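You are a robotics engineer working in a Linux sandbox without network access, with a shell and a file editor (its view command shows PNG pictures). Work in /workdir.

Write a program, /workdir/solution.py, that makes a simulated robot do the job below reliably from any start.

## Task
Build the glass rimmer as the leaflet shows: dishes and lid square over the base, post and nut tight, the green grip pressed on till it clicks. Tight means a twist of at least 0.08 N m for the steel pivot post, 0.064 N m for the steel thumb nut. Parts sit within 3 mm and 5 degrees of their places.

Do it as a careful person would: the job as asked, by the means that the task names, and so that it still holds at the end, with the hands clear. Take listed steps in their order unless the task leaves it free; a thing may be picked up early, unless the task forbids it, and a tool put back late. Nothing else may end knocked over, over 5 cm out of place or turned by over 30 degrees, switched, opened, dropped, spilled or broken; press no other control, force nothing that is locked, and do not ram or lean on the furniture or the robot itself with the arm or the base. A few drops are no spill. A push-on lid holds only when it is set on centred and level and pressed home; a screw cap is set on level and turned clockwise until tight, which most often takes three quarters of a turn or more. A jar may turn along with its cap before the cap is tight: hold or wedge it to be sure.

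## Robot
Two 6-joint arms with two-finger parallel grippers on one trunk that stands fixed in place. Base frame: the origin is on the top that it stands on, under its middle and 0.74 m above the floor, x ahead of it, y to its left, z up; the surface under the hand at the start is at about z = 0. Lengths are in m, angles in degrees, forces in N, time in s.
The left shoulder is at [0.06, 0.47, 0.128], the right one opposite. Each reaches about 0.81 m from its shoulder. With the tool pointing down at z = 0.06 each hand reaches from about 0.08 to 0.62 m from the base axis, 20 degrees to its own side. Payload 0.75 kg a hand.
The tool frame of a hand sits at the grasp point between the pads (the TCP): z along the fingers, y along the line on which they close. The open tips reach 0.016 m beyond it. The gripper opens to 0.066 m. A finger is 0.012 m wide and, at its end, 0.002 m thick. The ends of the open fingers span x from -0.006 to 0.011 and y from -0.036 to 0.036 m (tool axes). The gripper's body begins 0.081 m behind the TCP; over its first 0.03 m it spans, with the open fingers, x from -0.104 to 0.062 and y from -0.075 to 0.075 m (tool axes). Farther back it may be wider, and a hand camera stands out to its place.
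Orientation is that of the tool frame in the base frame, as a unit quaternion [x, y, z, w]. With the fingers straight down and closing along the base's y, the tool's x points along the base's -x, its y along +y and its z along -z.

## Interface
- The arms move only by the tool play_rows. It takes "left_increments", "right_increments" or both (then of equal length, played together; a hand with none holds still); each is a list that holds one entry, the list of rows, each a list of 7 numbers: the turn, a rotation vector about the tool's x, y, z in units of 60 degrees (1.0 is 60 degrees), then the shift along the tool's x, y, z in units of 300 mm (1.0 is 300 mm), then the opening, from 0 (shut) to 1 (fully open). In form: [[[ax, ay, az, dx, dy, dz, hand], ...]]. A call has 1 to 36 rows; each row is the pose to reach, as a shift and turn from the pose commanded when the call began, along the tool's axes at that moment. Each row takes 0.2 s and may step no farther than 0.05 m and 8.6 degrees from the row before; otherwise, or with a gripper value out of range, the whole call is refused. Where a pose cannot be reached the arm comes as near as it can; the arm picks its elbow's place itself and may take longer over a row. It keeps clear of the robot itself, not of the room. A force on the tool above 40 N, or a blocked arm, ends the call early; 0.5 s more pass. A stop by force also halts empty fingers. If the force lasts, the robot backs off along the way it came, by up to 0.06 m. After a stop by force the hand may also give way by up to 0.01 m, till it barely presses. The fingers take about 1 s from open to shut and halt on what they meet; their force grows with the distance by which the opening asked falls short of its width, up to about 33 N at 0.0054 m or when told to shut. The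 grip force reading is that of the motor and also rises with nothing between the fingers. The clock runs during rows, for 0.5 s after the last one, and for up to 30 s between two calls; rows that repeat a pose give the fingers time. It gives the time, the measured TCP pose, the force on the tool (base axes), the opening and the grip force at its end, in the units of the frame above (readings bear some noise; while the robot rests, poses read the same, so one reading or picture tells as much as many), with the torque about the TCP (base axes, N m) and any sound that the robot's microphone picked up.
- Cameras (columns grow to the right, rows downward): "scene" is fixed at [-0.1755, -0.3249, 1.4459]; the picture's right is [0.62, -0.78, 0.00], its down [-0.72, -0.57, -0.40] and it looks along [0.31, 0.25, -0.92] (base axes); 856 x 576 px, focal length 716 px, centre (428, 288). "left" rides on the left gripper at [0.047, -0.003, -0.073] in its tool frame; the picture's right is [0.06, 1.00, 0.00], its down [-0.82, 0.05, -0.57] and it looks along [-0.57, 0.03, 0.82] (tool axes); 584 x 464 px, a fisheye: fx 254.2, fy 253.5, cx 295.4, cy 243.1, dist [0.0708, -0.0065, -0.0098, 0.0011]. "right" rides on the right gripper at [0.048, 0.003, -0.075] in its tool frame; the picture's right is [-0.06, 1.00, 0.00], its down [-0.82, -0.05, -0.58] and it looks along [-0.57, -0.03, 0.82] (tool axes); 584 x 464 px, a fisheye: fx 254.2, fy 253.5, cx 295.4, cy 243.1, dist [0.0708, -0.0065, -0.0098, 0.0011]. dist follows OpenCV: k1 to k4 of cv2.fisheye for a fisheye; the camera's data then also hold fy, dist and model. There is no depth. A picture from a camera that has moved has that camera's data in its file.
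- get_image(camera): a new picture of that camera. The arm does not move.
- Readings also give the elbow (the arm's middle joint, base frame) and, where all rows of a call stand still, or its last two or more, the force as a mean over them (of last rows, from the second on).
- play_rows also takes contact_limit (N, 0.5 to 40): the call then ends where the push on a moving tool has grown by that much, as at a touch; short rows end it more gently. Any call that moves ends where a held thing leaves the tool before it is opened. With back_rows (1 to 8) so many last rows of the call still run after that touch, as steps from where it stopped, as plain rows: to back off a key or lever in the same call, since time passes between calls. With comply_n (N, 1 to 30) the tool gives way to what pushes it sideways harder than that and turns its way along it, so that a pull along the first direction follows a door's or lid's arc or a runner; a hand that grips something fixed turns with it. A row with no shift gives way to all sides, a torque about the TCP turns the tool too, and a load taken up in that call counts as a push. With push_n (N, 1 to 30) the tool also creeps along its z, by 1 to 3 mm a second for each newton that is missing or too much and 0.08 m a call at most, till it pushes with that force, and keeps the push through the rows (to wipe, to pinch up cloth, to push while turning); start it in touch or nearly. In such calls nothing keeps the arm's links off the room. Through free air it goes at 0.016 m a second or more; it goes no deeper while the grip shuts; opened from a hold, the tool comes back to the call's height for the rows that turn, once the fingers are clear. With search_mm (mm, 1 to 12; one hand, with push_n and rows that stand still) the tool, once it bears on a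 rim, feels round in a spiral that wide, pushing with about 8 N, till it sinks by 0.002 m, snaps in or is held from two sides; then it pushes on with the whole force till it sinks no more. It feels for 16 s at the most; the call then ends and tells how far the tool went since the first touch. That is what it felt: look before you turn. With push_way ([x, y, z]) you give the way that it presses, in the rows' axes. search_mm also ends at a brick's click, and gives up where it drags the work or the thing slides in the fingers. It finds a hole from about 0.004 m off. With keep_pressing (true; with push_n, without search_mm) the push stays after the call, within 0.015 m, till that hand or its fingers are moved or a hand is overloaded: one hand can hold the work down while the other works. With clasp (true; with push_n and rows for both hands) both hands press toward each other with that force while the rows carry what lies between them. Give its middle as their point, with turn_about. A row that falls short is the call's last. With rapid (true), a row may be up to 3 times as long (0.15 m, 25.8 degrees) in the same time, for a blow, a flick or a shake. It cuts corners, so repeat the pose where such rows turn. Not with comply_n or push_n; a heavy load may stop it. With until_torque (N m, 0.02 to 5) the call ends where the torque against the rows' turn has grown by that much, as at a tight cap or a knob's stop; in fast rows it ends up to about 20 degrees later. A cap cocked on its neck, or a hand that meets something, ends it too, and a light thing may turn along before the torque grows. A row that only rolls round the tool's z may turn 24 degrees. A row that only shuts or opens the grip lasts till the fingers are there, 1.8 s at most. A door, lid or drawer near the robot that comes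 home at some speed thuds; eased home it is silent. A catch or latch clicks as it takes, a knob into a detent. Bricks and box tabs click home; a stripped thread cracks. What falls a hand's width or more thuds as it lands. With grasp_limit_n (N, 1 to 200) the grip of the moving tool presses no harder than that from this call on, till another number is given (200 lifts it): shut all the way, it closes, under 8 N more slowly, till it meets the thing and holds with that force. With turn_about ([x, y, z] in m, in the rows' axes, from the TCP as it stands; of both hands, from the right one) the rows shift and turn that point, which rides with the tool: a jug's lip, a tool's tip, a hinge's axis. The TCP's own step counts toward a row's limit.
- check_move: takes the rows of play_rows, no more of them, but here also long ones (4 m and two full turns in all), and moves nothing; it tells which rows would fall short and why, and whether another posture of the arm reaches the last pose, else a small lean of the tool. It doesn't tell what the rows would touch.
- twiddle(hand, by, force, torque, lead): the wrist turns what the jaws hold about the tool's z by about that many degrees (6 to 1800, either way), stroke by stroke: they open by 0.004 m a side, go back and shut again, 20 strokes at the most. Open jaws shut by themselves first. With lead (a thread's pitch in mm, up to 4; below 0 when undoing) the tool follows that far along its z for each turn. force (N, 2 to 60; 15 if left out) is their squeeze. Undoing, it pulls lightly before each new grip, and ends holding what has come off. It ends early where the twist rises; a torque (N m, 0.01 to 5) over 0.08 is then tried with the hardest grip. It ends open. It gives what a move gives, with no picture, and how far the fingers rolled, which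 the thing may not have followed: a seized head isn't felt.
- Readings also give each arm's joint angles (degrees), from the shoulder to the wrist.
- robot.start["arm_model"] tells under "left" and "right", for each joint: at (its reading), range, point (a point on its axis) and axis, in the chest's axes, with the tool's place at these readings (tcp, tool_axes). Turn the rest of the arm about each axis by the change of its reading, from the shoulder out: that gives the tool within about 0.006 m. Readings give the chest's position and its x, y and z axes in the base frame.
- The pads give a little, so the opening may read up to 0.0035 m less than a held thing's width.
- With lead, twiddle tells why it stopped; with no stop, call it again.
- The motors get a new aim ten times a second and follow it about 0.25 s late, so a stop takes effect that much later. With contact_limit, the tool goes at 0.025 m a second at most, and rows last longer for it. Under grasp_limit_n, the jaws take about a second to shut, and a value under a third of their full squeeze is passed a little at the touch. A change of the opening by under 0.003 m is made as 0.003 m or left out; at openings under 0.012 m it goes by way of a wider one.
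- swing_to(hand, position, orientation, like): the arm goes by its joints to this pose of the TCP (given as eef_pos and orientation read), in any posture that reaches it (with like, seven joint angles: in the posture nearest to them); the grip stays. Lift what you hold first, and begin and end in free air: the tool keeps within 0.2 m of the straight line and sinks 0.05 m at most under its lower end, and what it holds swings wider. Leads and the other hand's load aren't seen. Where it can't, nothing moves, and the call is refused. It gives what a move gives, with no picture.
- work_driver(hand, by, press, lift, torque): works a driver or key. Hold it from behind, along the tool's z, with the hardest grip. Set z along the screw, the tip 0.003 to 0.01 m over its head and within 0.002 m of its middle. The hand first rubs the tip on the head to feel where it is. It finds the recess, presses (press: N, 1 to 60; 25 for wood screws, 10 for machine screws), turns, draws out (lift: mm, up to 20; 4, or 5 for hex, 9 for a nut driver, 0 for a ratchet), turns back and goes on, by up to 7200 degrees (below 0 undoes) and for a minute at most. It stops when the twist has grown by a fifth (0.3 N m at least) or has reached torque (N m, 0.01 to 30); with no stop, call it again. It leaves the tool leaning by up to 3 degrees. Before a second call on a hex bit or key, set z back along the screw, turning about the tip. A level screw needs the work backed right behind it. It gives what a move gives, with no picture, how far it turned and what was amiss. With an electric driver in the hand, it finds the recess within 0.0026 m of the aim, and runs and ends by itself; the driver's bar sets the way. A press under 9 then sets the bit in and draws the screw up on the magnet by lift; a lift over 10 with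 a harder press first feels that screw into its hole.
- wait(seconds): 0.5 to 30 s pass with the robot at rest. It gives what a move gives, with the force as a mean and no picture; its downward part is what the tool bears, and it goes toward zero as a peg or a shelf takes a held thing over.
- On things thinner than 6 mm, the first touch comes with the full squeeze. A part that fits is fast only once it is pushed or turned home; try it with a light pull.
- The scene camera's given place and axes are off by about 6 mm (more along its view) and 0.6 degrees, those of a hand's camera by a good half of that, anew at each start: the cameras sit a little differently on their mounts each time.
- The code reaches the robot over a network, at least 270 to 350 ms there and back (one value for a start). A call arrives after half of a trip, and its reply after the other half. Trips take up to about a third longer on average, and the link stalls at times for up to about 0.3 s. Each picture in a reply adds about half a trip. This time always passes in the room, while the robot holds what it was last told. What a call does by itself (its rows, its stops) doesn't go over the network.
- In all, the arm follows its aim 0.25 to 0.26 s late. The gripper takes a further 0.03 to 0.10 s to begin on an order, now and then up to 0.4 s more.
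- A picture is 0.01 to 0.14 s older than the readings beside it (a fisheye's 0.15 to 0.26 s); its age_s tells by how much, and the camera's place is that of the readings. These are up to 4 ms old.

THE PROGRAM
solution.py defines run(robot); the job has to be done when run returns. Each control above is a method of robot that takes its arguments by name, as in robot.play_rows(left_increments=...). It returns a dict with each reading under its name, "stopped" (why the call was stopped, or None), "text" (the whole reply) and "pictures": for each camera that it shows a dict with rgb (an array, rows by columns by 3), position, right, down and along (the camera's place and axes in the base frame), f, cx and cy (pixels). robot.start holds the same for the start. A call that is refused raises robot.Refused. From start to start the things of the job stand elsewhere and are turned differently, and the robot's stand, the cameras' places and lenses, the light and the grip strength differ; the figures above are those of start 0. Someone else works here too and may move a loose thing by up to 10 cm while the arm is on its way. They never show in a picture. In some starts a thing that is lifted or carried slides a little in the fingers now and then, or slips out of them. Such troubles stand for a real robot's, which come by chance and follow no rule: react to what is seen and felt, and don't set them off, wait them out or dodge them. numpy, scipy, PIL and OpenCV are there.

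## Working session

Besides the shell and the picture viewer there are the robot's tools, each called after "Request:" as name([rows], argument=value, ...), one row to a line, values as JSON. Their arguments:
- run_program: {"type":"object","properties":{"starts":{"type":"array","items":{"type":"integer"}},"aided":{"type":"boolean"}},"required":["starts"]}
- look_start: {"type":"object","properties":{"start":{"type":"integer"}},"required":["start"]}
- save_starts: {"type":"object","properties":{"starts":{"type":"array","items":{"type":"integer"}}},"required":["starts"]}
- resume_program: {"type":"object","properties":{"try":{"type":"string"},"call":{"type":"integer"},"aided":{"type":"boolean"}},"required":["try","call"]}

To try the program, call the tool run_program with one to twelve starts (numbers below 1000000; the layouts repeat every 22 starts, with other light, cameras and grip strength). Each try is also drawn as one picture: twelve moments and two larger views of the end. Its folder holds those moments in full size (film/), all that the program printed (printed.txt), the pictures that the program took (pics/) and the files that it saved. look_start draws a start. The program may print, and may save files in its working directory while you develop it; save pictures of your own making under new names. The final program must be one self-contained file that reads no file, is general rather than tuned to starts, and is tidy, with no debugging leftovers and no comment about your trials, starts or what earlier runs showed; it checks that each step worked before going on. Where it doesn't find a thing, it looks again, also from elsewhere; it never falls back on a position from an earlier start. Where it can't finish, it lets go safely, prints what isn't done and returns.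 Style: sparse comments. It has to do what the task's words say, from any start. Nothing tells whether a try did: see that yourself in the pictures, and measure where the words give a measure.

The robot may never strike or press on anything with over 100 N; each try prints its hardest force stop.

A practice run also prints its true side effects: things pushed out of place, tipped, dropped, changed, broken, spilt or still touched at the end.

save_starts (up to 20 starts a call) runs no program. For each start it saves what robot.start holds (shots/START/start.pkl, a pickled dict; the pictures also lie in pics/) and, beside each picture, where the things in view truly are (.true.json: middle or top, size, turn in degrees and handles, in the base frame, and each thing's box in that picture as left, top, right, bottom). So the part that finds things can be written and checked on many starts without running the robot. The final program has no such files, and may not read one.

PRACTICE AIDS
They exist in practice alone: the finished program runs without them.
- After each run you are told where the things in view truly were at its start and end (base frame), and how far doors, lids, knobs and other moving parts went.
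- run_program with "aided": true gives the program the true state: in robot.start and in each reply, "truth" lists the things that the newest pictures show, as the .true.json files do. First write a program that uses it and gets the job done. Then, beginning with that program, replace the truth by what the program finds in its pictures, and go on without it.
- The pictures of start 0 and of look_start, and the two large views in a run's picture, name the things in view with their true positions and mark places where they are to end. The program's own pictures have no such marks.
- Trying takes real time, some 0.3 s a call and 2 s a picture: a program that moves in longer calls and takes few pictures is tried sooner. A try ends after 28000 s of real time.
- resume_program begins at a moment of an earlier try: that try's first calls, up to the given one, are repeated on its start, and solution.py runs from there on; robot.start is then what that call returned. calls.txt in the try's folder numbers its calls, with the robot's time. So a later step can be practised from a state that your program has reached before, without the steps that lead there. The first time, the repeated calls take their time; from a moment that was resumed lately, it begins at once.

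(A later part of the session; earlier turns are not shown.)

```bash
cd /workdir && cat build.sh tmp/dev.py tmp/dev2.py tmp/lib.py tmp/ends.py; grep -h SKEWS runs/04[07]_*/log.txt | wc -l; grep SKEWS runs/047_*/log.txt | tail -30
```

```text
#!/bin/bash
# build.sh [checkpoint.pkl|-] [stop index]   (dev build);  build.sh final
cd /workdir
if [ "$1" = final ]; then cat src/*.py > solution.py; else
cat src/[a-y]*.py tmp/dev.py tmp/dev2.py > solution.py
if [ -n "$1" -a "$1" != - ]; then echo "RESUME='$(base64 -w0 $1)'" >> solution.py; else echo "RESUME=None" >> solution.py; fi
echo "STOP=${2:-0};INJECT=${INJECT:-0};SEED=${SEED:-0}" >> solution.py; fi
python -c "import solution" && echo built

# ---- development harness
import pickle, io, base64, time, traceback, zlib
np.set_printoptions(precision=1,suppress=True,linewidth=200)
NAMES={'black rimmer base':'black base','steel pivot post':'steel post','yellow sponge ring':'yellow sponge','white salt dish':'white dish','pink sugar dish':'pink dish','red spice dish':'red dish','black rimmer lid':'black lid','steel thumb nut':'steel nut','green lid grip':'green grip','brass spacer':'brass spacer'}
def tpose(x):
    p=np.array(x['centre'],float)
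    if x['size'][0]>.15: p=p-heading(x['yaw']*DEG)*(x['size'][0]/2-.06)
    p[2]-=x['size'][2]/2
    if not x.get('tilt'): p[2]=x['foot_top_z'][0]
    return upright(p,x.get('yaw',0)*DEG)
class Tap:
    def __init__(s,r):
        s.r=r;s.start=r.start;s.Refused=r.Refused;s.n=0;s.f=open('log.txt','w');s.truth=r.start.get('truth');s.clock=0;s.pics=0
        s.shots=open('shots.pkl','wb');s.last={a:b for a,b in r.start.items() if a not in('text','pictures','truth')};pickle.dump(dict(r.start),s.shots)
    def say(s,*a):
        print(f'[{s.n} {s.clock:.0f}s p{s.pics}]',*a,file=s.f,flush=True)
    def __getattr__(s,name):
        def call(**k):
            try: r=getattr(s.r,name)(**k)
            except s.r.Refused as e:
                s.say('REFUSED',name,e);raise
            s.n+=1;s.clock=r.get('clock',s.clock);s.pics+=name=='get_image'
            if r.get('truth'): s.truth=r['truth']
            if name=='get_image': pickle.dump(dict(n=s.n,side=k['camera'],pic=dict(r['pictures'][k['camera']]),last=s.last,truth=r.get('truth')),s.shots);s.shots.flush()
            elif 'clock' in r: s.last={a:b for a,b in r.items() if a not in('text','pictures','truth')}
            known=('stops so far','head pan','clock','left_','right_','chest','left joints allow','right joints allow')
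            extra=[l for l in r.get('text','').split('\n') if l and not l.startswith(known)]
            if name not in('get_image','check_move') and (r.get('stopped') or name!='play_rows' or len(extra)>0): s.say('  >',name,{a:b for a,b in k.items() if 'incr' not in a},' | '.join(extra)[:600])
            return r
        return call
TAP=None
def say(*a): TAP.say(*a)
def show(T): return f'{np.round(T[:3,3]*1e3,1)} yaw {yaw_of(T)/DEG:.1f} z {np.round(T[:2,2]/DEG,1)}'
def showg(g): return f'{np.round(g[:3]*1e3,1)}mm {np.round(g[3:]/DEG,1)}deg'
def true(part):
    L=[x for x in TAP.truth or [] if NAMES.get(x['name'])==part.name]
    return min(L,key=lambda x:norm(np.array(x['centre'])-part.pose[:3,3])) if L else None
def showt(part):
    x=true(part);return 'unseen' if x is None else f"{np.round(tpose(x)[:3,3]*1e3)} yaw {x.get('yaw')} tilt {x.get('tilt')}"
class _P(pickle.Pickler):
    def persistent_id(s,o):
        if o is TAP: return 'robot'
        if isinstance(o,type) and globals().get(o.__name__) is o and o.__module__==Tap.__module__: return o.__name__
class _U(pickle.Unpickler):
    def persistent_load(s,k): return TAP if k=='robot' else globals()[k]
def checkpoint(job,name):
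    b=io.BytesIO();_P(b).dump((TAP.n,job));open(f'ck_{name}_{TAP.n}.pkl','wb').write(zlib.compress(b.getvalue()));say('== checkpoint',name)
def snap(shot,items,name):
    im=(255*(shot.rgb[...,::-1]/255.)**.7).astype(np.uint8);im=cv2.resize(im,None,fx=2,fy=2,interpolation=cv2.INTER_CUBIC)
    for k,(shape,T,bl) in enumerate(items):
        keep,rows,uv,n=visible_edges(shot,shape,T,bl)
        for p in uv[keep]: cv2.circle(im,tuple(np.rint(((p+.5)*2-.5)*8).astype(int).tolist()),7,[(0,255,0),(255,0,255),(255,255,0)][k%3],-1,cv2.LINE_AA,3)
    cv2.imwrite(f'o{TAP.n:04d}_{name}.jpg',im[::-1,::-1],[1,88])
def run(robot):
    global TAP
    TAP=Tap(robot)
    try:
        job=None
        if RESUME:
            TAP.n,job=_U(io.BytesIO(zlib.decompress(base64.b64decode(RESUME)))).load()
            for p,f in zip(job.parts,rimmer_parts()):
                for k,v in vars(f).items():
                    if k not in('pose','hold','lost','fitted','done'): setattr(p,k,v)
            vars(job).setdefault('rounds',0);job.grip=job.parts[11]
            for a in job.arms: vars(a).setdefault('clicked',False)
        main(TAP,job)
    except Exception as e:
        say(traceback.format_exc());print('EXC',repr(e)[:200])


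# ---- logging wrappers
def wrap_method(cls,name,before=None,after=None):
    f=getattr(cls,name)
    def g(s,*a,**k):
        c=before(s,*a,**k) if before else None
        r=f(s,*a,**k)
        if after: after(c,r,s,*a,**k)
        return r
    setattr(cls,name,g)
def rel(part):
    x=true(part)
    if x is None: return 'unseen'
    T=tpose(x)
    if part.small: d=apply(part.pose,[0,0,part.height/2])-x['centre']
    else: d=(part.pose-T)[:3,3]
    return f"err {np.round(d*1e3,1)}"+(f" yaw {wrap(yaw_of(part.pose)-yaw_of(T))/DEG:.1f}" if part.eyed else '')+(f" tilt {tilt_of(part.pose)/DEG:.0f}/{x['tilt']}" if x['tilt']>1 or tilt_of(part.pose)>.03 else '')
LAST=[]
_search=search
def search(*a,**k):
    f=_search(*a,**k);LAST.append(f);del LAST[:-16];return f
ITEMS=[]
def _flush():
    if ITEMS:
        shot,n=ITEMS[0];m=TAP.n;TAP.n=n;snap(shot,ITEMS[1:],shot.arm.side);TAP.n=m;ITEMS.clear()
def _shot(c,r,s,arm): _flush();ITEMS.append((r,TAP.n))
wrap_method(Map,'shoot',None,_shot)
def _pre(s,shot,part=None,*a,**k): LAST.clear();return (part or shot.arm.held).pose,shot.arm.held and shot.arm.held.hold
def _scores(): return '/'.join(f'{f.score:.2f}' for f in LAST)+f' s{LAST[-1].seen:.2f}'
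EACH=[]
def _track(c,r,s,shot,part,alone=False):
    ITEMS.extend((p.shape,p.pose,s.blockers(p)) for p in s.parts if p is part or p.fitted and part is s.base)
    n=1+sum(p.fitted for p in s.parts)*(part is s.base and not alone);n=n if n>1 and r else 0
    top=[p for p in s.parts if p.eyed and p.fitted]
    say('  see',part.name,'/'.join(f'{f.score:.2f}' for f in LAST[:len(LAST)-n]),f's{LAST[0].seen:.2f}',' '.join(f'{f.score*100:.0f}' for f in LAST[len(LAST)-n:]),'' if r else 'MISS','d',np.round(gap(c[0],part.pose)[:3]*1e3,1),rel(part),('skews '+' '.join(f'{s.skew(p)/DEG:.1f}' for p in top)) if top and part is s.base else '')
wrap_method(Hands,'track',_pre,_track)
def _refit(c,r,s,shot):
    p=shot.arm.held;ITEMS.append((p.shape,p.pose,()));say('  held',p.name,_scores(),'d',showg(gap(c[1],p.hold)),rel(p))
wrap_method(Hands,'refit',_pre,_refit)
def _note(c,r,s,shot,part,fit):
    ITEMS.append((part.shape,part.pose,()));say(' NOTE',part.name,f'{fit.score:.2f}',np.round(part.pose[:3,3]*1e3),rel(part))
wrap_method(Hands,'note',None,_note)
wrap_method(Hands,'take',lambda s,arm,part,way,*a:say('TAKE',arm.side,part.name,'direct' if way.direct else 'STAGE',f'yaw {hand_yaw(way.tool(part.pose))/DEG:.0f} lean {180-tilt_of(way.tool(part.pose))/DEG:.0f}',np.round(arm.solve(way.tool(part.pose))/DEG)),lambda c,r,s,arm,*a:say(' width',arm.width,arm.reply[arm.side+'_finger_force']))
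wrap_method(Hands,'inspect',lambda s,p:say('INSPECT',p.name))
wrap_method(Hands,'survey',lambda s,a,st:say('SURVEY',a.side,st))
wrap_method(Hands,'set_down',lambda s,a:say('SET DOWN',a.held.name))
wrap_method(Hands,'let_go',None,lambda c,r,s,a,k:say(' let go'))
wrap_method(Arm,'push',None,lambda c,r,s,goal,*a:say(' push',showg(gap(goal,s.tool())),s.force,s.held and np.round(apply(s.tool()@s.held.hold,PIVOT*s.held.eyed)[2]*1e3,1)))
wrap_method(Arm,'settle',lambda *a,**k:TAP.n,lambda c,r,s,goal,*a,**k:say('  settle',r,TAP.n-c,showg(gap(goal,s.tool()))))
ROLLS=[]
def _roll(c,r,s,a):
    if a>0: ROLLS.append(f"{'*' if a<.3 else ''}{r*100:.0f}")
    elif ROLLS: say(' rolls',' '.join(ROLLS));ROLLS.clear()
wrap_method(Arm,'roll',None,_roll)
def _fix(s,part,z,*a):
    if ROLLS: say(' rolls',' '.join(ROLLS));ROLLS.clear()
    c=PIVOT*part.eyed;say('FIX',part.name,np.round((apply(part.pose,c)-apply(s.place(part,z),c))*1e3,1),f'skew {s.skew(part)/DEG:.1f}' if part.eyed else '','TRUE',showt(part),'base',showt(s.base))
wrap_method(Job,'fix',_fix)
wrap_method(Job,'mate',lambda s,a,top,*k,**kk:say('MATE',a.held.name,top))
wrap_method(Job,'fit',lambda s,p:(checkpoint(s,p.kind),say('FIT',p.name,f'cpu {time.process_time():.0f}')))
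def _init(s,*a):
    Exception.__init__(s,*a);say('TROUBLE',*a,[f.name for f in traceback.extract_stack() if f.name not in('g','_init','run','main','<module>')][-7:]);_flush()
Trouble.__init__=_init
wrap_method(Job,'on_rimmer',None,lambda c,r,s,p:r and say('THERE',p.name,show(p.pose),showt(p)))
wrap_method(Job,'prepare',None,lambda c,r,s:say('LOST',[p.name for p in s.parts if p.lost],[np.round(a.errors[:6]/DEG,1) for a in s.arms]))
import sys,builtins
def print(*a,**k):
    if k.get('file'): return builtins.print(*a,**k)
    e=sys.exc_info()[1]
    if e is not None and not isinstance(e,Trouble): say('TROUBLE EXC',traceback.format_exc())
    builtins.print(str(a[0])[:60])
PF=[]
def _pl(c,r,s,commands,**k):
    if not PF: PF.append(open('poses.txt','w'))
    T=s.tool();print(TAP.n,s.side[0],len(commands),np.round(T[:3,3]*1e3,1),'z',np.round(T[:2,2]/DEG,1),'cmd',np.round(gap(T,s.tool(s.command))[:3]*1e3,1),'dq',np.round((s.q-c)/DEG,2).tolist(),'lead',np.round((s.command-s.q)/DEG,2).tolist(),'F',s.force,'w',s.width,file=PF[0],flush=True)
wrap_method(Arm,'send',lambda s,*a,**k:s.q,_pl)
def main(robot,J):
    J=J or Job(robot)
    try:
        if STOP:
            J.parts[STOP:]=[p for p in J.parts[STOP:]]
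            f=Job.fit
            def fit(s,p):
                if s.parts.index(p)>=STOP: checkpoint(s,p.kind);raise KeyboardInterrupt
                f(s,p)
            Job.fit=fit
        J.build();J.attempt(J.recover);say('BUILT',tskews());print('built')
    except KeyboardInterrupt: say('PAUSED')
    finally: _flush()
def tskews():
    t={x['name']:x for x in TAP.truth or []};B=t.get('black rimmer base')
    return B and [round(float(-apply(inv(tpose(B)),tpose(t[k])[:3,3])[1]/.082/DEG),1) for k in ('white salt dish','pink sugar dish','red spice dish','black rimmer lid') if k in t]
def _quiet(s,*a):
    global say
    old=say;say=lambda *a:a[0]=='FIX' or old(*a);return old
def _skews(c,r,s):
    global say
    say=c;ITEMS[1:]=[(p.shape,p.pose,()) for p in s.parts if p.eyed];say('SKEWS',[round(s.skew(p)/DEG,1) for p in r],'true',np.array(tskews()))
wrap_method(Job,'measure_skews',_quiet,_skews)
wrap_method(Job,'nudge',None,lambda c,r,s,p,b:say('NUDGE',p.name,round(b*1e3,1),round(r*1e3,1)))
wrap_method(Hands,'tell_ends',None,lambda c,r,s,shot,p:say('ENDS',np.round(p.pose[:3,2],2),rel(p)))
# ---- practice drops
DROPS={};ARMED=[None]
def _plan_drops(J):
    rng=np.random.default_rng(int(abs(TAP.start['left_eef_pos'][0]*1e4+TAP.start['right_eef_pos'][1]*1e7))+SEED)
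    weights=np.array([0,5,1.5,1,1,1,1,1,1,1.5,3,2.5])*[not p.done for p in J.parts]
    for i in rng.choice(12,min(INJECT,(weights>0).sum()),False,weights/weights.sum()):
        DROPS[J.parts[i]]=[('lift',1),('travel',rng.uniform(.2,.9)),('travel',rng.uniform(.2,.9)),('travel',1)][rng.integers(4)]
    say('DROPS',[(p.name,w,round(f,2)) for p,(w,f) in DROPS.items()])
def _arm(when):
    def f(s,*a,**k):
        arm=s if when=='lift' else a[0]
        ARMED[0]=arm.held in DROPS and DROPS[arm.held][0]==when
    return f
def _disarm(*a,**k): ARMED[0]=None
wrap_method(Arm,'rise',_arm('lift'),_disarm);wrap_method(Job,'bring',_arm('travel'),_disarm)
_send=Arm.send
def _dropping(s,commands,**k):
    if ARMED[0] and s.held in DROPS:
        when,f=DROPS[s.held]
        if when=='lift' or norm(gap(s.tool(),s.tool(commands[-1]))[:2])>.05:
            del DROPS[s.held];ARMED[0]=None
            _send(s,list(commands[:max(1,int(f*len(commands)))]))
            s.grip=min(1,(s.width+(.02 if s.held.soft else .008))/FULL);_send(s,[s.command]*5);s.grip=0.;_send(s,[s.command]*2);s.lose_command()
            say('DROP',s.held.name,when,np.round((s.tool()@s.held.hold)[:3,3]*1e3));raise Trouble('dropped')
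    _send(s,commands,**k)
Arm.send=_dropping
wrap_method(Job,'build',lambda s:INJECT and _plan_drops(s))
import glob,sys,pickle,json,time,os
sys.path.insert(0,'/workdir/tmp')
from crop import load
for _f in sorted(glob.glob('/workdir/src/[a-y]*.py'))+['/workdir/tmp/dev.py']: exec(compile(open(_f).read(),_f,'exec'))
def unpickle(path):
    return _U(io.BytesIO(zlib.decompress(open(path,'rb').read()))).load()[1]
def frames(run):
    f=open(glob.glob(f'/workdir/runs/{run}*')[0]+'/shots.pkl','rb');st=pickle.load(f);out={}
    while True:
        try: s=pickle.load(f);out[s['n']]=s
        except EOFError: return st,out
def shot_with(J,s):
    arm=[a for a in J.arms if a.side==s['side']][0];arm.read(s['last'])
    shot=Shot(s['pic']);shot.pose=arm.tool()@arm.mount;shot.hidden=gripper_mask(shot,arm.tool(),arm.width);shot.arm=arm
    return shot
def zoom(shot,items,at,half=60,k=6):
    u,v=np.rint(at).astype(int);im=cv2.copyMakeBorder((255*(shot.rgb[...,::-1]/255.)**.7).astype(np.uint8),half,half,half,half,0)
    im=cv2.resize(im[v:v+2*half,u:u+2*half],None,fx=k,fy=k,interpolation=cv2.INTER_CUBIC)
    for j,(shape,T) in enumerate(items):
        keep,rows,uv,n=visible_edges(shot,shape,T)
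        for p in uv[keep]: cv2.circle(im,tuple(np.rint(((p-(u-half,v-half)+.5)*k-.5)*8).astype(int).tolist()),12,[(0,255,0),(255,0,255),(255,255,0)][j%3],-1,cv2.LINE_AA,3)
    return im[::-1,::-1]
def fresh(path):
    J=unpickle(glob.glob('/workdir/runs/'+path+'*')[0] if not os.path.exists(path) else path)
    for p,f in zip(J.parts,rimmer_parts()):
        for k,v in vars(f).items():
            if k not in('pose','hold','lost','fitted','done'): setattr(p,k,v)
    vars(J).setdefault('rounds',0);J.grip=J.parts[11]
    return J
Arm.may_go=lambda s,T:True
import numpy as np
D={220:[(250,4,163),(252,4,164),(251,4,163),(251,4,163),(251,3,163),(268,-3),(190,22)],
221:[(249,6,164),(251,6,164),(251,6,164),(252,7,165),(251,6,164),(268,1),(189,23)],
222:[(245,5,171),(247,6,171),(247,6,171),(247,5,171),(246,4,171),(264,1),(184,15)],
223:[(270,3,-177),(271,3,-177),(271,3,-177),(271,4,-176),(271,3,-177),(289,4),(207,0)],
224:[(252,-7,169),(254,-8,169),(254,-8,169),(254,-7,170),(254,-7,169),(272,-10),(191,4)],
225:[(230,2,164),(231,2,164),(231,1,163),(231,0,162),(230,0,162),(247,-6),(170,19)],
226:[(245,5,171),(247,6,172),(247,4,171),(247,4,171),(246,5,171),(264,2),(183,14)],
227:[(243,6,164),(245,7,165),(245,7,164),(245,5,164),(243,5,164),(261,0),(183,23)],
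228:[(232,-3,158),(233,-4,158),(233,-4,158),(232,-4,158),(232,-3,158),(249,-10),(174,21)],
229:[(241,4,160),(243,3,160),(243,4,160),(243,4,161),(242,3,160),(259,-3),(182,25)],
230:[(255,4,169),(257,5,170),(257,4,168),(256,5,169),(256,5,169),(274,1),(194,16)],
231:[(233,0,166),(234,0,166),(235,0,166),(234,1,167),(234,1,167),(252,-4),(172,15)]}
def report(D):
  for s,L in D.items():
    h=lambda a:np.array([np.cos(np.radians(a)),np.sin(np.radians(a))]);b=L[0];c=np.array(b[:2])-20*h(b[2]);R=np.array([h(b[2]),h(b[2]+90)])
    o=[R@(np.array(p[:2])-18.25*h(p[2])-c) for p in L[1:5]]+[R@(np.array(L[5])-c),R@(np.array(L[6])-c)-(82,0)]
    print(s,' '.join(f'({a:+.1f},{b:+.1f})' for a,b in o),'max %.1f'%max(np.linalg.norm(o,axis=1)))
if __name__=='__main__': print('white pink red lid grip post');report(D)
44
runs/047_start114/log.txt:[1133 2132s p220] SKEWS [1.5, 1.5, 2.4, 3.0] true [2.1 1.8 2.8 2.7]
runs/047_start114/log.txt:[1152 2185s p222] SKEWS [0.5, 0.2, 1.3, 1.7] true [0.9 0.1 1.9 1.8]
runs/047_start114/log.txt:[1169 2234s p224] SKEWS [0.5, 0.4, -0.3, 0.3] true [0.9 0.1 0.1 0. ]
runs/047_start117/log.txt:[954 1838s p197] SKEWS [0.5, -0.0, -0.4, -0.5] true [-0.  -0.2 -0.4 -0.4]
runs/047_start119/log.txt:[993 2000s p223] SKEWS [0.5, 0.8, 0.6, 0.7] true [0.3 1.  1.  0.3]
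runs/047_start122/log.txt:[1109 2148s p233] SKEWS [-0.8, -2.3, 0.5, -2.0] true [ 0.1 -1.9  0.1 -1.7]
runs/047_start122/log.txt:[1126 2193s p235] SKEWS [-0.6, -1.3, 1.7, -0.8] true [ 0.1 -1.1  0.9 -1.1]
runs/047_start122/log.txt:[1142 2236s p237] SKEWS [0.7, 0.4, 3.0, 0.6] true [0.1 0.7 2.7 0.9]
runs/047_start122/log.txt:[1159 2287s p239] SKEWS [0.7, 0.4, 1.8, -0.7] true [ 0.1  0.7  1.5 -0.2]
runs/047_start122/log.txt:[1173 2336s p241] SKEWS [0.9, 0.6, 0.4, -2.1] true [ 0.1  0.7 -0.2 -2.2]
runs/047_start122/log.txt:[1189 2378s p243] SKEWS [0.1, 0.6, 0.0, -0.0] true [0.1 0.7 0.4 0.4]
runs/047_start123/log.txt:[1146 2355s p256] SKEWS [-0.1, -0.3, -0.3, -1.0] true [ 0.5  0.5  0.5 -0.5]
runs/047_start126/log.txt:[975 1910s p202] SKEWS [-1.5, -1.7, -0.0, -0.9] true [-0.6 -1.4  0.9 -0.5]
runs/047_start126/log.txt:[991 1948s p204] SKEWS [-1.1, -1.9, 0.1, -1.4] true [-0.6 -1.4  0.9 -0.5]
runs/047_start126/log.txt:[1005 1982s p206] SKEWS [-0.9, -0.2, 1.3, 0.1] true [-0.6  1.   2.6  1.3]
runs/047_start126/log.txt:[1020 2031s p208] SKEWS [-0.9, 0.2, -0.2, -1.5] true [-0.6  1.   0.3 -0.6]
runs/047_start126/log.txt:[1035 2072s p210] SKEWS [-1.1, 0.0, -0.0, -0.6] true [-0.6  1.   1.   0.1]
runs/047_start126/log.txt:[1051 2114s p212] SKEWS [1.3, 2.2, 2.3, 1.5] true [1.3 2.9 2.6 2. ]
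runs/047_start126/log.txt:[1068 2167s p214] SKEWS [-0.4, 0.6, 0.5, -0.0] true [0.4 1.1 1.  1. ]
runs/047_start129/log.txt:[1074 2046s p227] SKEWS [-1.2, -1.0, -1.1, -1.4] true [-1.4 -0.7 -0.8 -0.7]
runs/047_start129/log.txt:[1090 2082s p229] SKEWS [-0.2, -0.2, 0.0, 0.3] true [-0.5  0.2  0.1 -0.5]
runs/047_start130/log.txt:[1400 3185s p313] SKEWS [-1.4, -1.4, -1.8, -4.3] true [-0.9 -1.8 -1.8 -4.4]
runs/047_start130/log.txt:[1415 3226s p315] SKEWS [-1.8, -1.7, -2.2, -4.0] true [-0.9 -1.8 -1.8 -2.7]
runs/047_start130/log.txt:[1430 3267s p317] SKEWS [0.6, 0.5, 0.1, -0.0] true [ 1.   0.1  0.1 -0.2]
```

```bash
cd /workdir && cat src/g_plan.py; sed -n 1,224p src/d_arm.py
```

```text
# ---------------------------------------------------------------- keeping clear

FINGER = np.array([(0.003, 0.002, 0.012, 0.004), (0.002, 0.005, 0.001, 0.007), (0, 0.01, -0.018, 0.013),
                   (-0.003, 0.016, -0.05, 0.021)])
BODY = np.array([(0.048, 0, -0.085, 0.022), (0, 0.058, -0.097, 0.02), (0, -0.058, -0.097, 0.02), (0, 0.025, -0.1, 0.025),
                 (0, -0.025, -0.1, 0.025), (-0.05, 0, -0.11, 0.028), (-0.097, 0, -0.115, 0.032), (0, 0, -0.15, 0.045),
                 (0, 0, -0.2, 0.045)])
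ARM_FOOT = np.array([(0, 0, z, 0.068) for z in (0.03, 0.08, 0.13)]
                    + [(*(heading(a) * 0.095), 0.01) for a in np.arange(24) * 15 * DEG])


def placed(T, balls):
    return np.c_[apply(T, balls[:, :3]), balls[:, 3]]


def hand_balls(width):
    finger = FINGER + (0, width / 2, 0, 0)
    return np.vstack([BODY, finger, finger * (1, -1, 1, 1)])


def apart(a, b):
    return float((cdist(a[:, :3], b[:, :3]) - a[:, 3:] - b[:, 3]).min())


def room(balls):
    """Distance to the side wall, the back wall, the leaflet's stand and the robot's own pole."""
    x, y, z, r = balls.T
    leaflet = np.maximum(0.88 * (0.51 + 0.55 * z - x), 0.15 - y)
    return float((np.min([AREA[1][1] - y, 0.67 - x, leaflet, np.hypot(x, y) - 0.045], axis=0) - r).min())


class Planner:
    """Chooses poses and ways that keep the hands and their loads clear of everything."""

    def __init__(self, arms, parts):
        self.arms, self.parts = arms, parts

    def obstacles(self, arm, ignore=(), margin=0.0):
        balls = [placed(upright(a.chain.points[0] * (1, 1, 0)), ARM_FOOT) for a in self.arms]
        balls += [placed(p.pose, p.balls) + (0, 0, 0, margin) for p in self.parts if not p.lost and p not in ignore]
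        return np.vstack(balls)

    def hand_clearance(self, T, obstacles, width, load=None):
        hand = placed(T, hand_balls(width))
        balls = hand if load is None else np.vstack([hand, placed(T, load)])
        return min((hand[:len(BODY), 2] - BODY[:, 3]).min() - 0.012, room(balls), apart(balls, obstacles))

    def clearance(self, arm, q, *setting):
        reach = heading(q[0] * arm.chain.axes[0][2]) * np.sin(q[1]) + EZ * np.cos(q[1])
        elbow = np.r_[arm.chain.points[1] + 0.3 * reach, 0.05][None]
        return min(room(elbow), self.hand_clearance(arm.tool(q), *setting))

    def strain(self, arm, T, *setting):
        """How awkward a pose is. Infinite if it is out of reach or touches something."""
        q = arm.solve(T) if self.hand_clearance(T, *setting) > 0 else None
        free = -1 if q is None else self.clearance(arm, q, *setting)
        if free < 0 or q[2] < 22 * DEG or abs(q[5]) > 163 * DEG:
            return np.inf
        beyond = lambda value, limit, scale: max(0, (value - limit * DEG) / (scale * DEG)) ** 2
        joints = beyond(abs(q[5]), 130, 30) + beyond(q[2], 125, 20) + beyond(-q[2], -45, 20) + beyond(-q[4], -35, 15)
        lean = np.pi - tilt_of(T)
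        return 3 * max(0, 1 - free / 0.02) ** 2 + (lean / (30 * DEG)) ** 2 + joints + 3 * norm(T[:3, 3] - arm.chain.points[0])

    def near(self, point):
        return [a for a in self.arms if norm((point - a.chain.points[0])[:2]) < 0.66]

    def hub(self, arm):
        return down((0.32, 0.3 * arm.sign, 0.21))

    def route(self, arm, goal):
        """Poses that lead up, across and down to the goal, no higher than need be."""
        held = arm.held
        load = placed(held.hold, held.balls) if held else None
        balls = np.vstack([hand_balls(arm.width)] + ([load] if held else []))
        obstacles = self.obstacles(arm, [held], 0.015)

        def raised(T, level):
            for U in (T, down(T[:3, 3], hand_yaw(T))):
                U = shifted(U, EZ * max(0, level - (placed(U, balls) @ (0, 0, 1, -1)).min()))
                if arm.solve(U) is not None:
                    return U
            return T

        def least(poses):
            legs = [arm.line(b, 0.4, begin=arm.solve(a)) for a, b in zip(poses, poses[1:])]
            return min(self.clearance(arm, q, obstacles, arm.width, load) for leg in legs for q in leg)

        best, hub = (-np.inf, [goal]), self.hub(arm)[:3, 3]
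        cramped = bool(min(norm((T[:3, 3] - arm.chain.points[0])[:2]) for T in (arm.tool(), goal)) < 0.22
                       and abs(wrap(hand_yaw(goal) - hand_yaw(arm.tool()))) > 40 * DEG)
        for level in (0.055, 0.095, 0.14)[2 * self.parts[1].lost:]:
            a, b = raised(arm.tool(), level), raised(goal, level)
            detour = [a] + [raised(down(hub, hand_yaw(T)), level) for T in (a, b)] + [b]
            for way in [detour] * cramped + [[a, b]] + [detour] * (level > 0.1):
                if all(arm.solve(T) is not None for T in way):
                    best = max(best, (least(way), way + [goal]), key=lambda option: option[0])
                    if best[0] > -0.002:
                        return best[1]
        return best[1]

    def viewpoint(self, part, yaw=None, arms=None):
        """An arm and a pose from which its camera sees the part from close by."""
        point, options = apply(part.pose, part.middle), []
        height = max(point[2] + (0.06 if part.small else 0.085), (placed(part.pose, part.balls) @ (0, 0, 1, 1)).max() + 0.04)
        for arm in arms or self.near(point):
            obstacles = self.obstacles(arm, margin=0.01)
            wanted = hand_yaw(arm.tool()) if yaw is None else yaw
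            for turn, lean, up in product(np.arange(-5, 7) * 30 * DEG, (0, -20 * DEG, 20 * DEG), (0, 0.05)):
                T = down(point, wanted + turn, lean) @ frame(None, (0.01, 0, point[2] - height - up))
                cost = self.strain(arm, T, obstacles, FULL) + (0.3 if yaw is None else 2) * turn ** 2 + 20 * up
                options.append((cost, arm, T))
        return cheapest(options, f"no view of the {part.name}", Arm.may_go)

    def end_view(self, part):
        """An arm and a pose from which its camera sees one end of a part that lies on its side."""
        point, options = apply(part.pose, part.middle), []
        for arm, end, yaw, lean in product(self.near(point), (0.1, -0.1), np.arange(12) * 30 * DEG, (0, 20 * DEG, -20 * DEG)):
            eye, T = point + end * part.pose[:3, 2] + EZ * 0.14, down((0, 0, 0), yaw, lean)
            T = shifted(T, eye - (T @ arm.mount)[:3, 3])
            sight = np.c_[np.linspace(eye, point, 20), np.linspace(0, 0.015, 20)]
            if unit(point - eye) @ (T @ arm.mount)[:3, 2] > 0.7 and apart(sight, placed(T, hand_balls(FULL)[len(BODY):])) > 0:
                options.append((self.strain(arm, T, self.obstacles(arm, margin=0.01), FULL), arm, T))
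        return cheapest(options, f"no view of the {part.name}'s end", Arm.may_go)

    def side_view(self, base):
        """An arm and a pose from which its camera sees the whole stack, with the post behind it."""
        options = []
        for arm, turn, lean in product(self.arms, np.arange(-3, 4) * 10 * DEG, (10 * DEG, 18 * DEG)):
            yaw = yaw_of(base.pose) + turn
            T = down(base.pose[:3, 3] - heading(yaw) * 0.115 + EZ * 0.06, yaw, lean)
            options.append((self.strain(arm, T, self.obstacles(arm), FULL) + 4 * turn ** 2, arm, T))
        return cheapest(options, "no view of the rimmer's side")

    def ways(self, part, pose, arms, direct=False):
        options, ignore = [], [part] + [p for p in self.parts if p.fitted and part.fitted]
        holders = [p for p in self.parts if part.small and p.eyed and not p.lost and norm((p.pose - pose)[:2, 3]) < RIM]
        for arm in arms:
            obstacles = np.vstack([self.obstacles(arm, ignore + holders)] + [placed(p.pose, p.beads) for p in holders])
            for way in [w for w in grasps(part, pose) if w.direct or not direct]:
                cost = way.cost + self.strain(arm, way.tool(pose), obstacles, way.opening)
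                if cost < np.inf:
                    options.append((cost + self.strain(arm, way.tool(pose, 0.05), obstacles, way.opening), arm, way))
        return options

    def grasp(self, part):
        """An arm and a way for it to take the part: so that it can be fitted, or else set down better than it lies."""
        allowed = lambda arm, way: arm.may_go(way.tool(part.pose)) and arm.may_go(way.tool(part.pose, 0.05))
        options, complaint = self.ways(part, part.pose, self.near(part.pose[:3, 3])), f"no way to take the {part.name}"
        choice, sequels = cheapest(options, complaint, allowed), {}
        if choice[1].direct:
            return choice

        def sequel(arm, hold):
            key = (arm.side, *np.round(hold[:3, 2 * (not part.eyed):], 3).flat)
            if key not in sequels:
                sequels[key] = min([cost for cost, _ in self.rests(arm, part, hold)] + [200])
            return sequels[key]

        options = [option for option in options[::1 + part.eyed * len(options) // 15] if not option[2].direct]
        return cheapest([(cost + sequel(arm, inv(way.tool(part.pose)) @ part.pose), arm, way) for cost, arm, way in options],
                        complaint, allowed)

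    def rests(self, arm, part, hold):
        """Tool poses that set the part on a free place: on its feet if the hand can do that, else on its side."""
        obstacles, load, options = self.obstacles(arm, [part], 0.012), placed(hold, part.balls), []
        turns = [0] + [10, -10, 20, -20] * (part.small and part.kind != "post") + [90, -90, 80, -80, 100, -100, 180] * part.small
        leans = [0] if abs(hold[1, 2]) > 0.7 else np.arctan2(-hold[0, 2], -hold[2, 2]) + np.array(turns) * DEG
        for lean, yaw in product([a for a in leans if np.cos(a) > 0.2], np.arange(12) * 30 * DEG):
            T = down((0, 0, 0), yaw, lean)
            pose = T @ hold
            awry = 30 * min(1, tilt_of(pose) ** 2) + 25 * max(0, tilt_of(pose) - np.pi / 2)
            if any(cost < awry for cost, _ in options):
                break
            T = shifted(T, EZ * (0.0005 - lowest(part, pose)) - pose[:3, 3] * (1, 1, 0))
            places = [shifted(T, (x, y * arm.sign, 0)) for x, y in product((0.44, 0.4, 0.48, 0.3, 0.2), (0.04, 0, 0.07, -0.05))]
            for U in [U for U in places if self.hand_clearance(U, obstacles, 0.045, load) > 0][::3 if part.small else 1]:
                on_board = np.abs(placed(U, load)[:, 1]).max() > 0.125
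                cost = awry + 50 * on_board + 2 * ((U @ hold)[0, 3] < 0.35) + self.strain(arm, U, obstacles, 0.045, load)
                if cost < np.inf and arm.solve(shifted(U, EZ * 0.08)) is not None:
                    options.append((cost, U))
        afterwards = lambda U: min([o[0] for o in self.ways(part, U @ hold, [arm], part.eyed)] + [60])
        options = sorted(options, key=lambda option: option[0])[:None if part.eyed else 8]
        return [(cost + (afterwards(U) if part.eyed or tilt_of(U @ hold) > 1 else 0), U) for cost, U in options]

    def drag(self, base, goal):
        """An arm and a way to take the base by its wall and slide it to the goal."""
        options = []
        for arm, way in product(self.arms, grasps(base, base.pose)):
            obstacles, ends = self.obstacles(arm, [base]), (base.pose @ way.local, goal @ way.local)
            cost = sum(self.strain(arm, T, obstacles, way.opening) for T in ends)
            if cost < np.inf:
                hold, begin = inv(way.local), arm.solve(ends[0])
                path = arm.line(ends[1], 1, hold[:3, 3], begin)
                free = min(self.clearance(arm, q, obstacles, 0.01, placed(hold, base.balls)) for q in path[::2])
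                options.append((cost + abs(path[-1][5] - begin[5]) + 500 * max(0, 0.01 - free), arm, way))
        return cheapest(options, "no way to slide the base")

    def prop(self, arm, base):
        """A tool pose with the shut fingers on the base's floor, leaning away from the post."""
        obstacles, options = self.obstacles(arm, [base]), []
        for turn, lean in product(np.arange(5) * 15, (35, 30)):
            T = down(apply(base.pose, (-0.007, 0, 0.007)), yaw_of(base.pose) + np.pi + turn * DEG * arm.sign, -lean * DEG)
            T = T @ frame(None, -TIP)
            options.append((self.strain(arm, T, obstacles, 0) + abs(turn - 45) / 15 + (35 - lean) / 2, T))
        return cheapest(options, "no way to hold the base")[0]


def cheapest(options, complaint, allowed=lambda *choice: True):
    for cost, *choice in sorted(options, key=lambda option: option[0])[:60]:
        if cost < np.inf and allowed(*choice):
            return choice
    raise Trouble(complaint)


class Grasp:
    """The fingers close over a point of the part, which lies so deep between them and is that thick."""

    def __init__(self, part, point, yaw, bite, thickness, lean=0.0, direct=True, roll=0.0):
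        self.part = part
        self.local = down(point, yaw, lean) @ frame(rot(EX * roll)) @ frame(None, (-0.002, 0, bite - TIP[2]))
        self.point, self.thickness, self.opening = point, thickness, thickness + 0.018
        self.direct, self.cost = direct, (lean / (20 * DEG)) ** 2 if direct else 30 + 10 * abs(lean) + 20 * abs(roll)

    def tool(self, pose, back=0.0):
        """The tool's pose for that pose of the part. The fingertips stay above what it lies on, or leans on."""
        T = pose @ self.local
        leaning = self.part.small and 15 * DEG < tilt_of(pose) < 70 * DEG
        short = lowest(self.part, pose) + (0.0105 if leaning else 0.001) - apply(T, BLADE[:2])[:, 2].min()
        return T @ frame(None, (0, 0, -back - max(0, short) / max(0.5, -T[2, 2])))


def grasps(part, pose):
    up = pose[2, :3]
    round_about = np.arctan2(up[1], up[0]) * part.small + np.arange(24) * 15 * DEG
    walls = lambda r, z, bite, thickness, direct: [
        Grasp(part, heading(a) * r + EZ * z, a + side, bite, thickness, 0, direct)
        for a in round_about[2:-1] for side in (np.pi / 2, -np.pi / 2)]
    if part.kind == "sponge":
        return walls(0.039, 0.014, 0.0045, 0.026, True)
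    if part.eyed:
        ring = [Grasp(part, PIVOT + EZ * 0.005, np.pi, 0.0035, 2 * EYE)] * (part.kind != "base")
        if part.kind == "lid":
            return ring + [Grasp(part, EZ * 0.012, a, 0.006, 0.0216, 0, False) for a in round_about]
        return ring + walls(0.0586, part.height - 0.005, 0.008, 0.004, False)
    z, bite, thickness = WAISTS[part.kind]
    if part.kind == "post" and up[2] < 0.7:
        z = POST_BALANCE
    ways = [Grasp(part, EZ * z, a, bite + 0.003 * abs(np.sin(lean)), thickness, lean, abs(lean) < 21 * DEG)
            for a in round_about for lean in np.arange(-18, 18) * 10 * DEG]
    if part.kind != "post":
        ways += [Grasp(part, part.middle, a, 0.004, part.height, 0, False, roll) for a in round_about for roll in (90 * DEG, -90 * DEG)]
    upward = lambda way: up @ way.local[:3, :3]
    return [w for w in ways if abs(upward(w)[1]) < 0.15 and upward(w)[2] < -np.cos((25 if up[2] > 0.98 else 52) * DEG)]


WAISTS = {"spacer": (0.006, 0.003, 0.026), "nut": (0.0105, 0.004, 0.03), "grip": (0.013, 0.006, 0.028),
          "post": (0.078, 0.009, 0.014)}
POST_BALANCE = 0.047


# ---------------------------------------------------------------- the arms

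class Arm:
    """One soft arm. Poses are true ones: the readings, corrected by what the camera has shown."""

    STIFFNESS = np.array([45, 260, 230, 10, 37, 10])

    def __init__(self, robot, side):
        self.robot, self.side = robot, side
        self.chain = Chain(robot.start, side)
        self.errors = np.zeros(16)
        self.sign = 1 if side == "left" else -1
        self.mount = self.held = None
        self.clicked = False
        self.read(robot.start)
        self.command, self.grip = self.q.copy(), min(1.0, self.width / FULL)
        self.sag = np.array([-0.1, -0.6, -0.1, 0.5, 0, -0.2]) * DEG
        self.play = np.array([0.35, 0.7, 0.35, 0.15, 0.25, 0.25]) * DEG
        self.unsure = np.ones(6, bool)

    def read(self, reply):
        get = lambda key: reply[f"{self.side}_{key}"]
        self.reading = frame(Rotation.from_quat(get("orientation")).as_matrix(), get("eef_pos"))
        rough = np.array(get("joint angles"))[Chain.JOINTS] * DEG
        fine = self.chain.inverse(self.reading, rough)
        self.q = rough if fine is None or np.abs(fine - rough).max() > DEG else fine
        self.width, self.force, self.reply = get("grip_width"), np.array(get("force")), reply

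    def influence(self, q):
        """How offsets, bending under gravity and passing errors change each joint's angle."""
        T, J = self.chain.forward(q)
        moment = lambda back: -(J[2] + np.cross(J[3:].T, -back * T[:3, 2])[:, 2])
        hand, wrist = moment(0.1), moment(0.2)
        load = np.r_[0, (hand[1:3] + wrist[1:3]) / 2, hand[3:5], 0]
        return np.c_[np.eye(6), np.diag(load)[:, 1:5], np.eye(6)]

    def true_joints(self, q):
        return q + self.influence(q) @ self.errors

    def tool(self, q=None):
        return self.chain.forward(self.true_joints(self.q if q is None else q))[0]

    def solve(self, T, guess=None, margin=3 * DEG):
        """Joint readings that put the tool at T, or None."""
        if guess is None:
            out = T[:3, 3] - 0.2 * T[:3, 2] - self.chain.points[0]
            guess = np.array([np.arctan2(out[1], out[0]) * self.chain.axes[0][2], 0.2, 1.5, 0, 1.5, 0])
            guess[5] = rotvec(self.chain.forward(guess)[0][:3, :3].T @ T[:3, :3])[2] * self.chain.spin
            guess = self.chain.inverse(T, guess)
            if guess is None:
                return None
            guess = wrap(guess)
        true = self.chain.inverse(T, guess)
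        if true is None:
            return None
        q = true - self.influence(true - self.influence(true) @ self.errors) @ self.errors
        inside = (q > self.chain.limits[:, 0] + margin).all() and (q < self.chain.limits[:, 1] - margin).all()
        return q if inside and q[4] > 9 * DEG + margin and abs(q[3]) < 80 * DEG else None

    def may_go(self, T):
        """Close to the arm's own foot, asks the robot whether it would go there."""
        inward = (self.chain.points[0] - T[:3, 3]) * (1, 1, 0)
        if norm(inward) > 0.25:
            return True
        goal = shifted(self.chain.forward(self.solve(T) + self.sag)[0], 0.006 * unit(inward))
        rows = [self.row(inv(self.chain.forward(self.command)[0]) @ goal)]
        return "no clear posture" not in self.robot.check_move(**{f"{self.side}_increments": [rows]})["text"]

    def row(self, move):
        return [float(v) for v in (*rotvec(move[:3, :3]) / DEG / 60, *move[:3, 3] / 0.3, self.grip)]

    def play_rows(self, rows, **options):
        self.read(self.robot.play_rows(**{f"{self.side}_increments": [rows]}, **options))
        heard = [line for line in self.reply["text"].split("\n") if line.startswith("heard")]
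        self.clicked |= any("snap" in line or "click" in line for line in heard)
        if self.reply["stopped"]:
            self.lose_command()
            raise Trouble(f"the {self.side} arm stopped: {self.reply['stopped']}")

    def send(self, commands, **options):
        """Plays joint commands as rows of the tool."""
        poses, last = [], self.command
        for c in commands:
            step = gap(self.chain.forward(last)[0], self.chain.forward(c)[0])
            n = int(max(norm(step[:3]) / 0.045, norm(step[3:]) / (8.2 * DEG))) + 1
            poses += [last + (c - last) * (k + 1) / n for k in range(n)]
            last = c
        for i in range(0, len(poses), 36):
            origin = inv(self.chain.forward(self.command)[0])
            self.play_rows([self.row(origin @ self.chain.forward(c)[0]) for c in poses[i:i + 36]], **options)
            self.command = poses[i:i + 36][-1]

    def rolled(self):
        return self.command[5] * self.chain.spin

    def roll(self, angle):
        """Turns the last joint alone, clockwise as seen from above. Returns the torque against it."""
        turns = np.linspace(0, angle, int(abs(angle) / (23 * DEG)) + 2)[1:] / DEG / 60
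        self.play_rows([[0, 0, float(a), 0, 0, 0, self.grip] for a in turns])
        self.command = self.command + np.eye(6)[5] * angle * self.chain.spin
        return self.reply[f"{self.side}_wrist_torque"][2]

    def lose_command(self):
        self.command = self.q.copy()
        self.unsure[:] = True

    def follow(self, path):
        """Leads each joint along the path by as much as its friction makes it trail."""
        lead, last, commands = self.command - self.q, self.q, []
        way, run = np.zeros(6), np.zeros(6)
        while len(commands) < len(path) or np.abs(wanted - lead).max() > 1e-4:
            q = path[min(len(commands), len(path) - 1)]
            moving = np.abs(q - last) > 0.002 * DEG
            run = np.where(moving & (np.sign(q - last) != way), 0, run) + np.abs(q - last)
            way = np.where(moving, np.sign(q - last), way)
            wanted = np.where(way != 0, self.sag + way * self.play, lead)
            lead = lead + np.clip(wanted - lead, -0.35 * DEG, 0.35 * DEG)
            commands.append(q + lead)
            last = q
        before = self.q
        self.send(commands)
        return way * ((np.abs(self.q - before) > 0.15 * DEG) & (run > 0.15 * DEG))

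    def learn(self, way):
        surprise = np.clip(self.command - self.q - self.sag - way * self.play, -2 * DEG, 2 * DEG) * np.abs(way)
        self.sag += surprise * np.where(self.unsure, 0.9, 0.4)
        self.play = np.clip(self.play + 0.15 * way * surprise * ~self.unsure, 0.05 * DEG, 1.1 * DEG)
        self.unsure &= way == 0

    def line(self, goal, speed, point=(0, 0, 0), begin=None):
        """Joint readings that take a point which rides with the tool to the goal, in an arc round the shoulder."""
        begin = self.q if begin is None else begin
        step = gap(self.tool(begin), goal)
        end = self.solve(goal, begin, 0) if norm(step[:3]) < 0.12 and norm(step[3:]) < 15 * DEG else None
        end = self.solve(goal) if end is None else end
        if end is None:
            raise Trouble(f"the {self.side} arm can't reach {np.round(goal[:3, 3], 2)}")
        a, b = (apply(T, point) - self.chain.points[0] for T in (self.tool(begin), goal))
        n = int(1.5 * max(norm(b - a) / (0.2 * speed), np.abs(end - begin).max() / (7.5 * DEG))) + 3
        a, b = (np.array([np.arctan2(p[1], p[0]), norm(p[:2]), p[2]]) for p in (a, b))
        path = []
        for t in (1 - np.cos(np.linspace(0, np.pi, n + 1)[1:-1])) / 2:
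            guess, (angle, radius, z) = begin + t * (end - begin), a + t * (b - a)
            R = self.tool(guess)[:3, :3]
            q = self.solve(frame(R, self.chain.points[0] + heading(angle) * radius + EZ * z - R @ point), guess)
            path.append(guess if q is None else q)
        return path + [end]

    def move(self, goal, speed=0.2, point=(0, 0, 0)):
        for _ in range(3):
            way = self.follow(self.line(goal, speed, point))
            miss = gap(self.tool(), goal)
            if norm(miss[:3]) < 0.02 and norm(miss[3:]) < 6 * DEG:
                return self.learn(way)
            self.command = self.q + self.sag + way * self.play
            self.unsure[:] = True
        raise Trouble(f"the {self.side} arm doesn't get to {np.round(goal[:3, 3], 2)}")

    def rise(self, height, speed=0.06):
        self.move(shifted(self.tool(), EZ * height), speed)

    def push(self, goal, speed=0.02):
        """Goes towards the goal, expecting that something may be in the way."""
        self.follow(self.line(goal, speed))

    def creep(self, shift):
        """Goes on a little the way it was going."""
        step = np.linalg.solve(self.chain.forward(self.q)[1], np.r_[shift, 0, 0, 0])
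        self.send([self.command + step / 2, self.command + step])

    def press(self):
        """Bears straight down, harder and harder till something clicks, leading each joint by what its load needs."""
        rest = self.command
        for force in (7, 13, 18, 22, 25, 28, 31):
            if self.clicked or norm(self.force) > 35:
                break
            lead = force * self.chain.forward(self.q)[1][2] / self.STIFFNESS
            self.send(np.linspace(self.command, rest - lead, 4)[1:])
        self.send(np.linspace(self.command, rest, 5)[1:])

    def settle(self, goal, across=0.0007, height=0.0015, lean=0.8 * DEG, point=(0, 0, 0)):
        """Closes the last millimetres, moving as few joints as will do, since each one sticks and slips."""
        scale = np.array([across, across, height, lean, lean, lean])
        jitter = np.array([0.05, 0.15, 0.2, 0.2, 0.15, 0.2]) * DEG
        creep = np.zeros(6)
        for _ in range(8):
            T, J = self.chain.forward(self.true_joints(self.q))
            L = lever(T[:3, :3] @ point) / scale[:, None]
            miss, J = L @ gap(T, goal), L @ J
            if max(norm(miss[:2]), abs(miss[2]), norm(miss[3:5]), abs(miss[5])) < 1:
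                return True
            plans = []
            for code in range(1, 64):
                use = np.array([code >> j & 1 for j in range(6)], bool)
                step = np.zeros(6)
                step[use] = np.linalg.lstsq(J[:, use], miss, rcond=None)[0]
                plans.append((norm(miss - J @ step) ** 2 + norm(J[:, use] * jitter[use]) ** 2, code, step))
            step = min(plans)[2]
            way, before = np.sign(step), self.q
            lead = self.sag + way * (self.play - 0.05 * DEG)
            held = self.command - self.q
            lead = np.where((creep == way) & (way * (held - lead) > -np.abs(step)), held - 0.5 * step + way * 0.05 * DEG, lead)
            target = np.where(way != 0, self.q + step + lead, self.command)
            n = int(np.clip(np.abs(target - self.command).max() / (0.3 * DEG), 2, 8))
            begin = self.command
            self.send([begin + (target - begin) * np.sin(np.pi / 2 * (k + 1) / n) for k in range(n)])
            moved = way * (self.q - before) > 0.1 * DEG
            creep = way * ~moved
            self.learn(way * moved)
        return False

    def open(self, width):
        if abs(width - self.grip * FULL) > 0.001:
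            self.grip = float(np.clip(width / FULL, 0, 1))
            self.send([self.command] * int(2 + 5 * abs(width - self.width) / FULL))

    def shut(self, force=200):
        self.grip = 0.0
        self.send([self.command] * 4, grasp_limit_n=force)

    def picture(self):
        return self.robot.get_image(camera=self.side)["pictures"][self.side]
```

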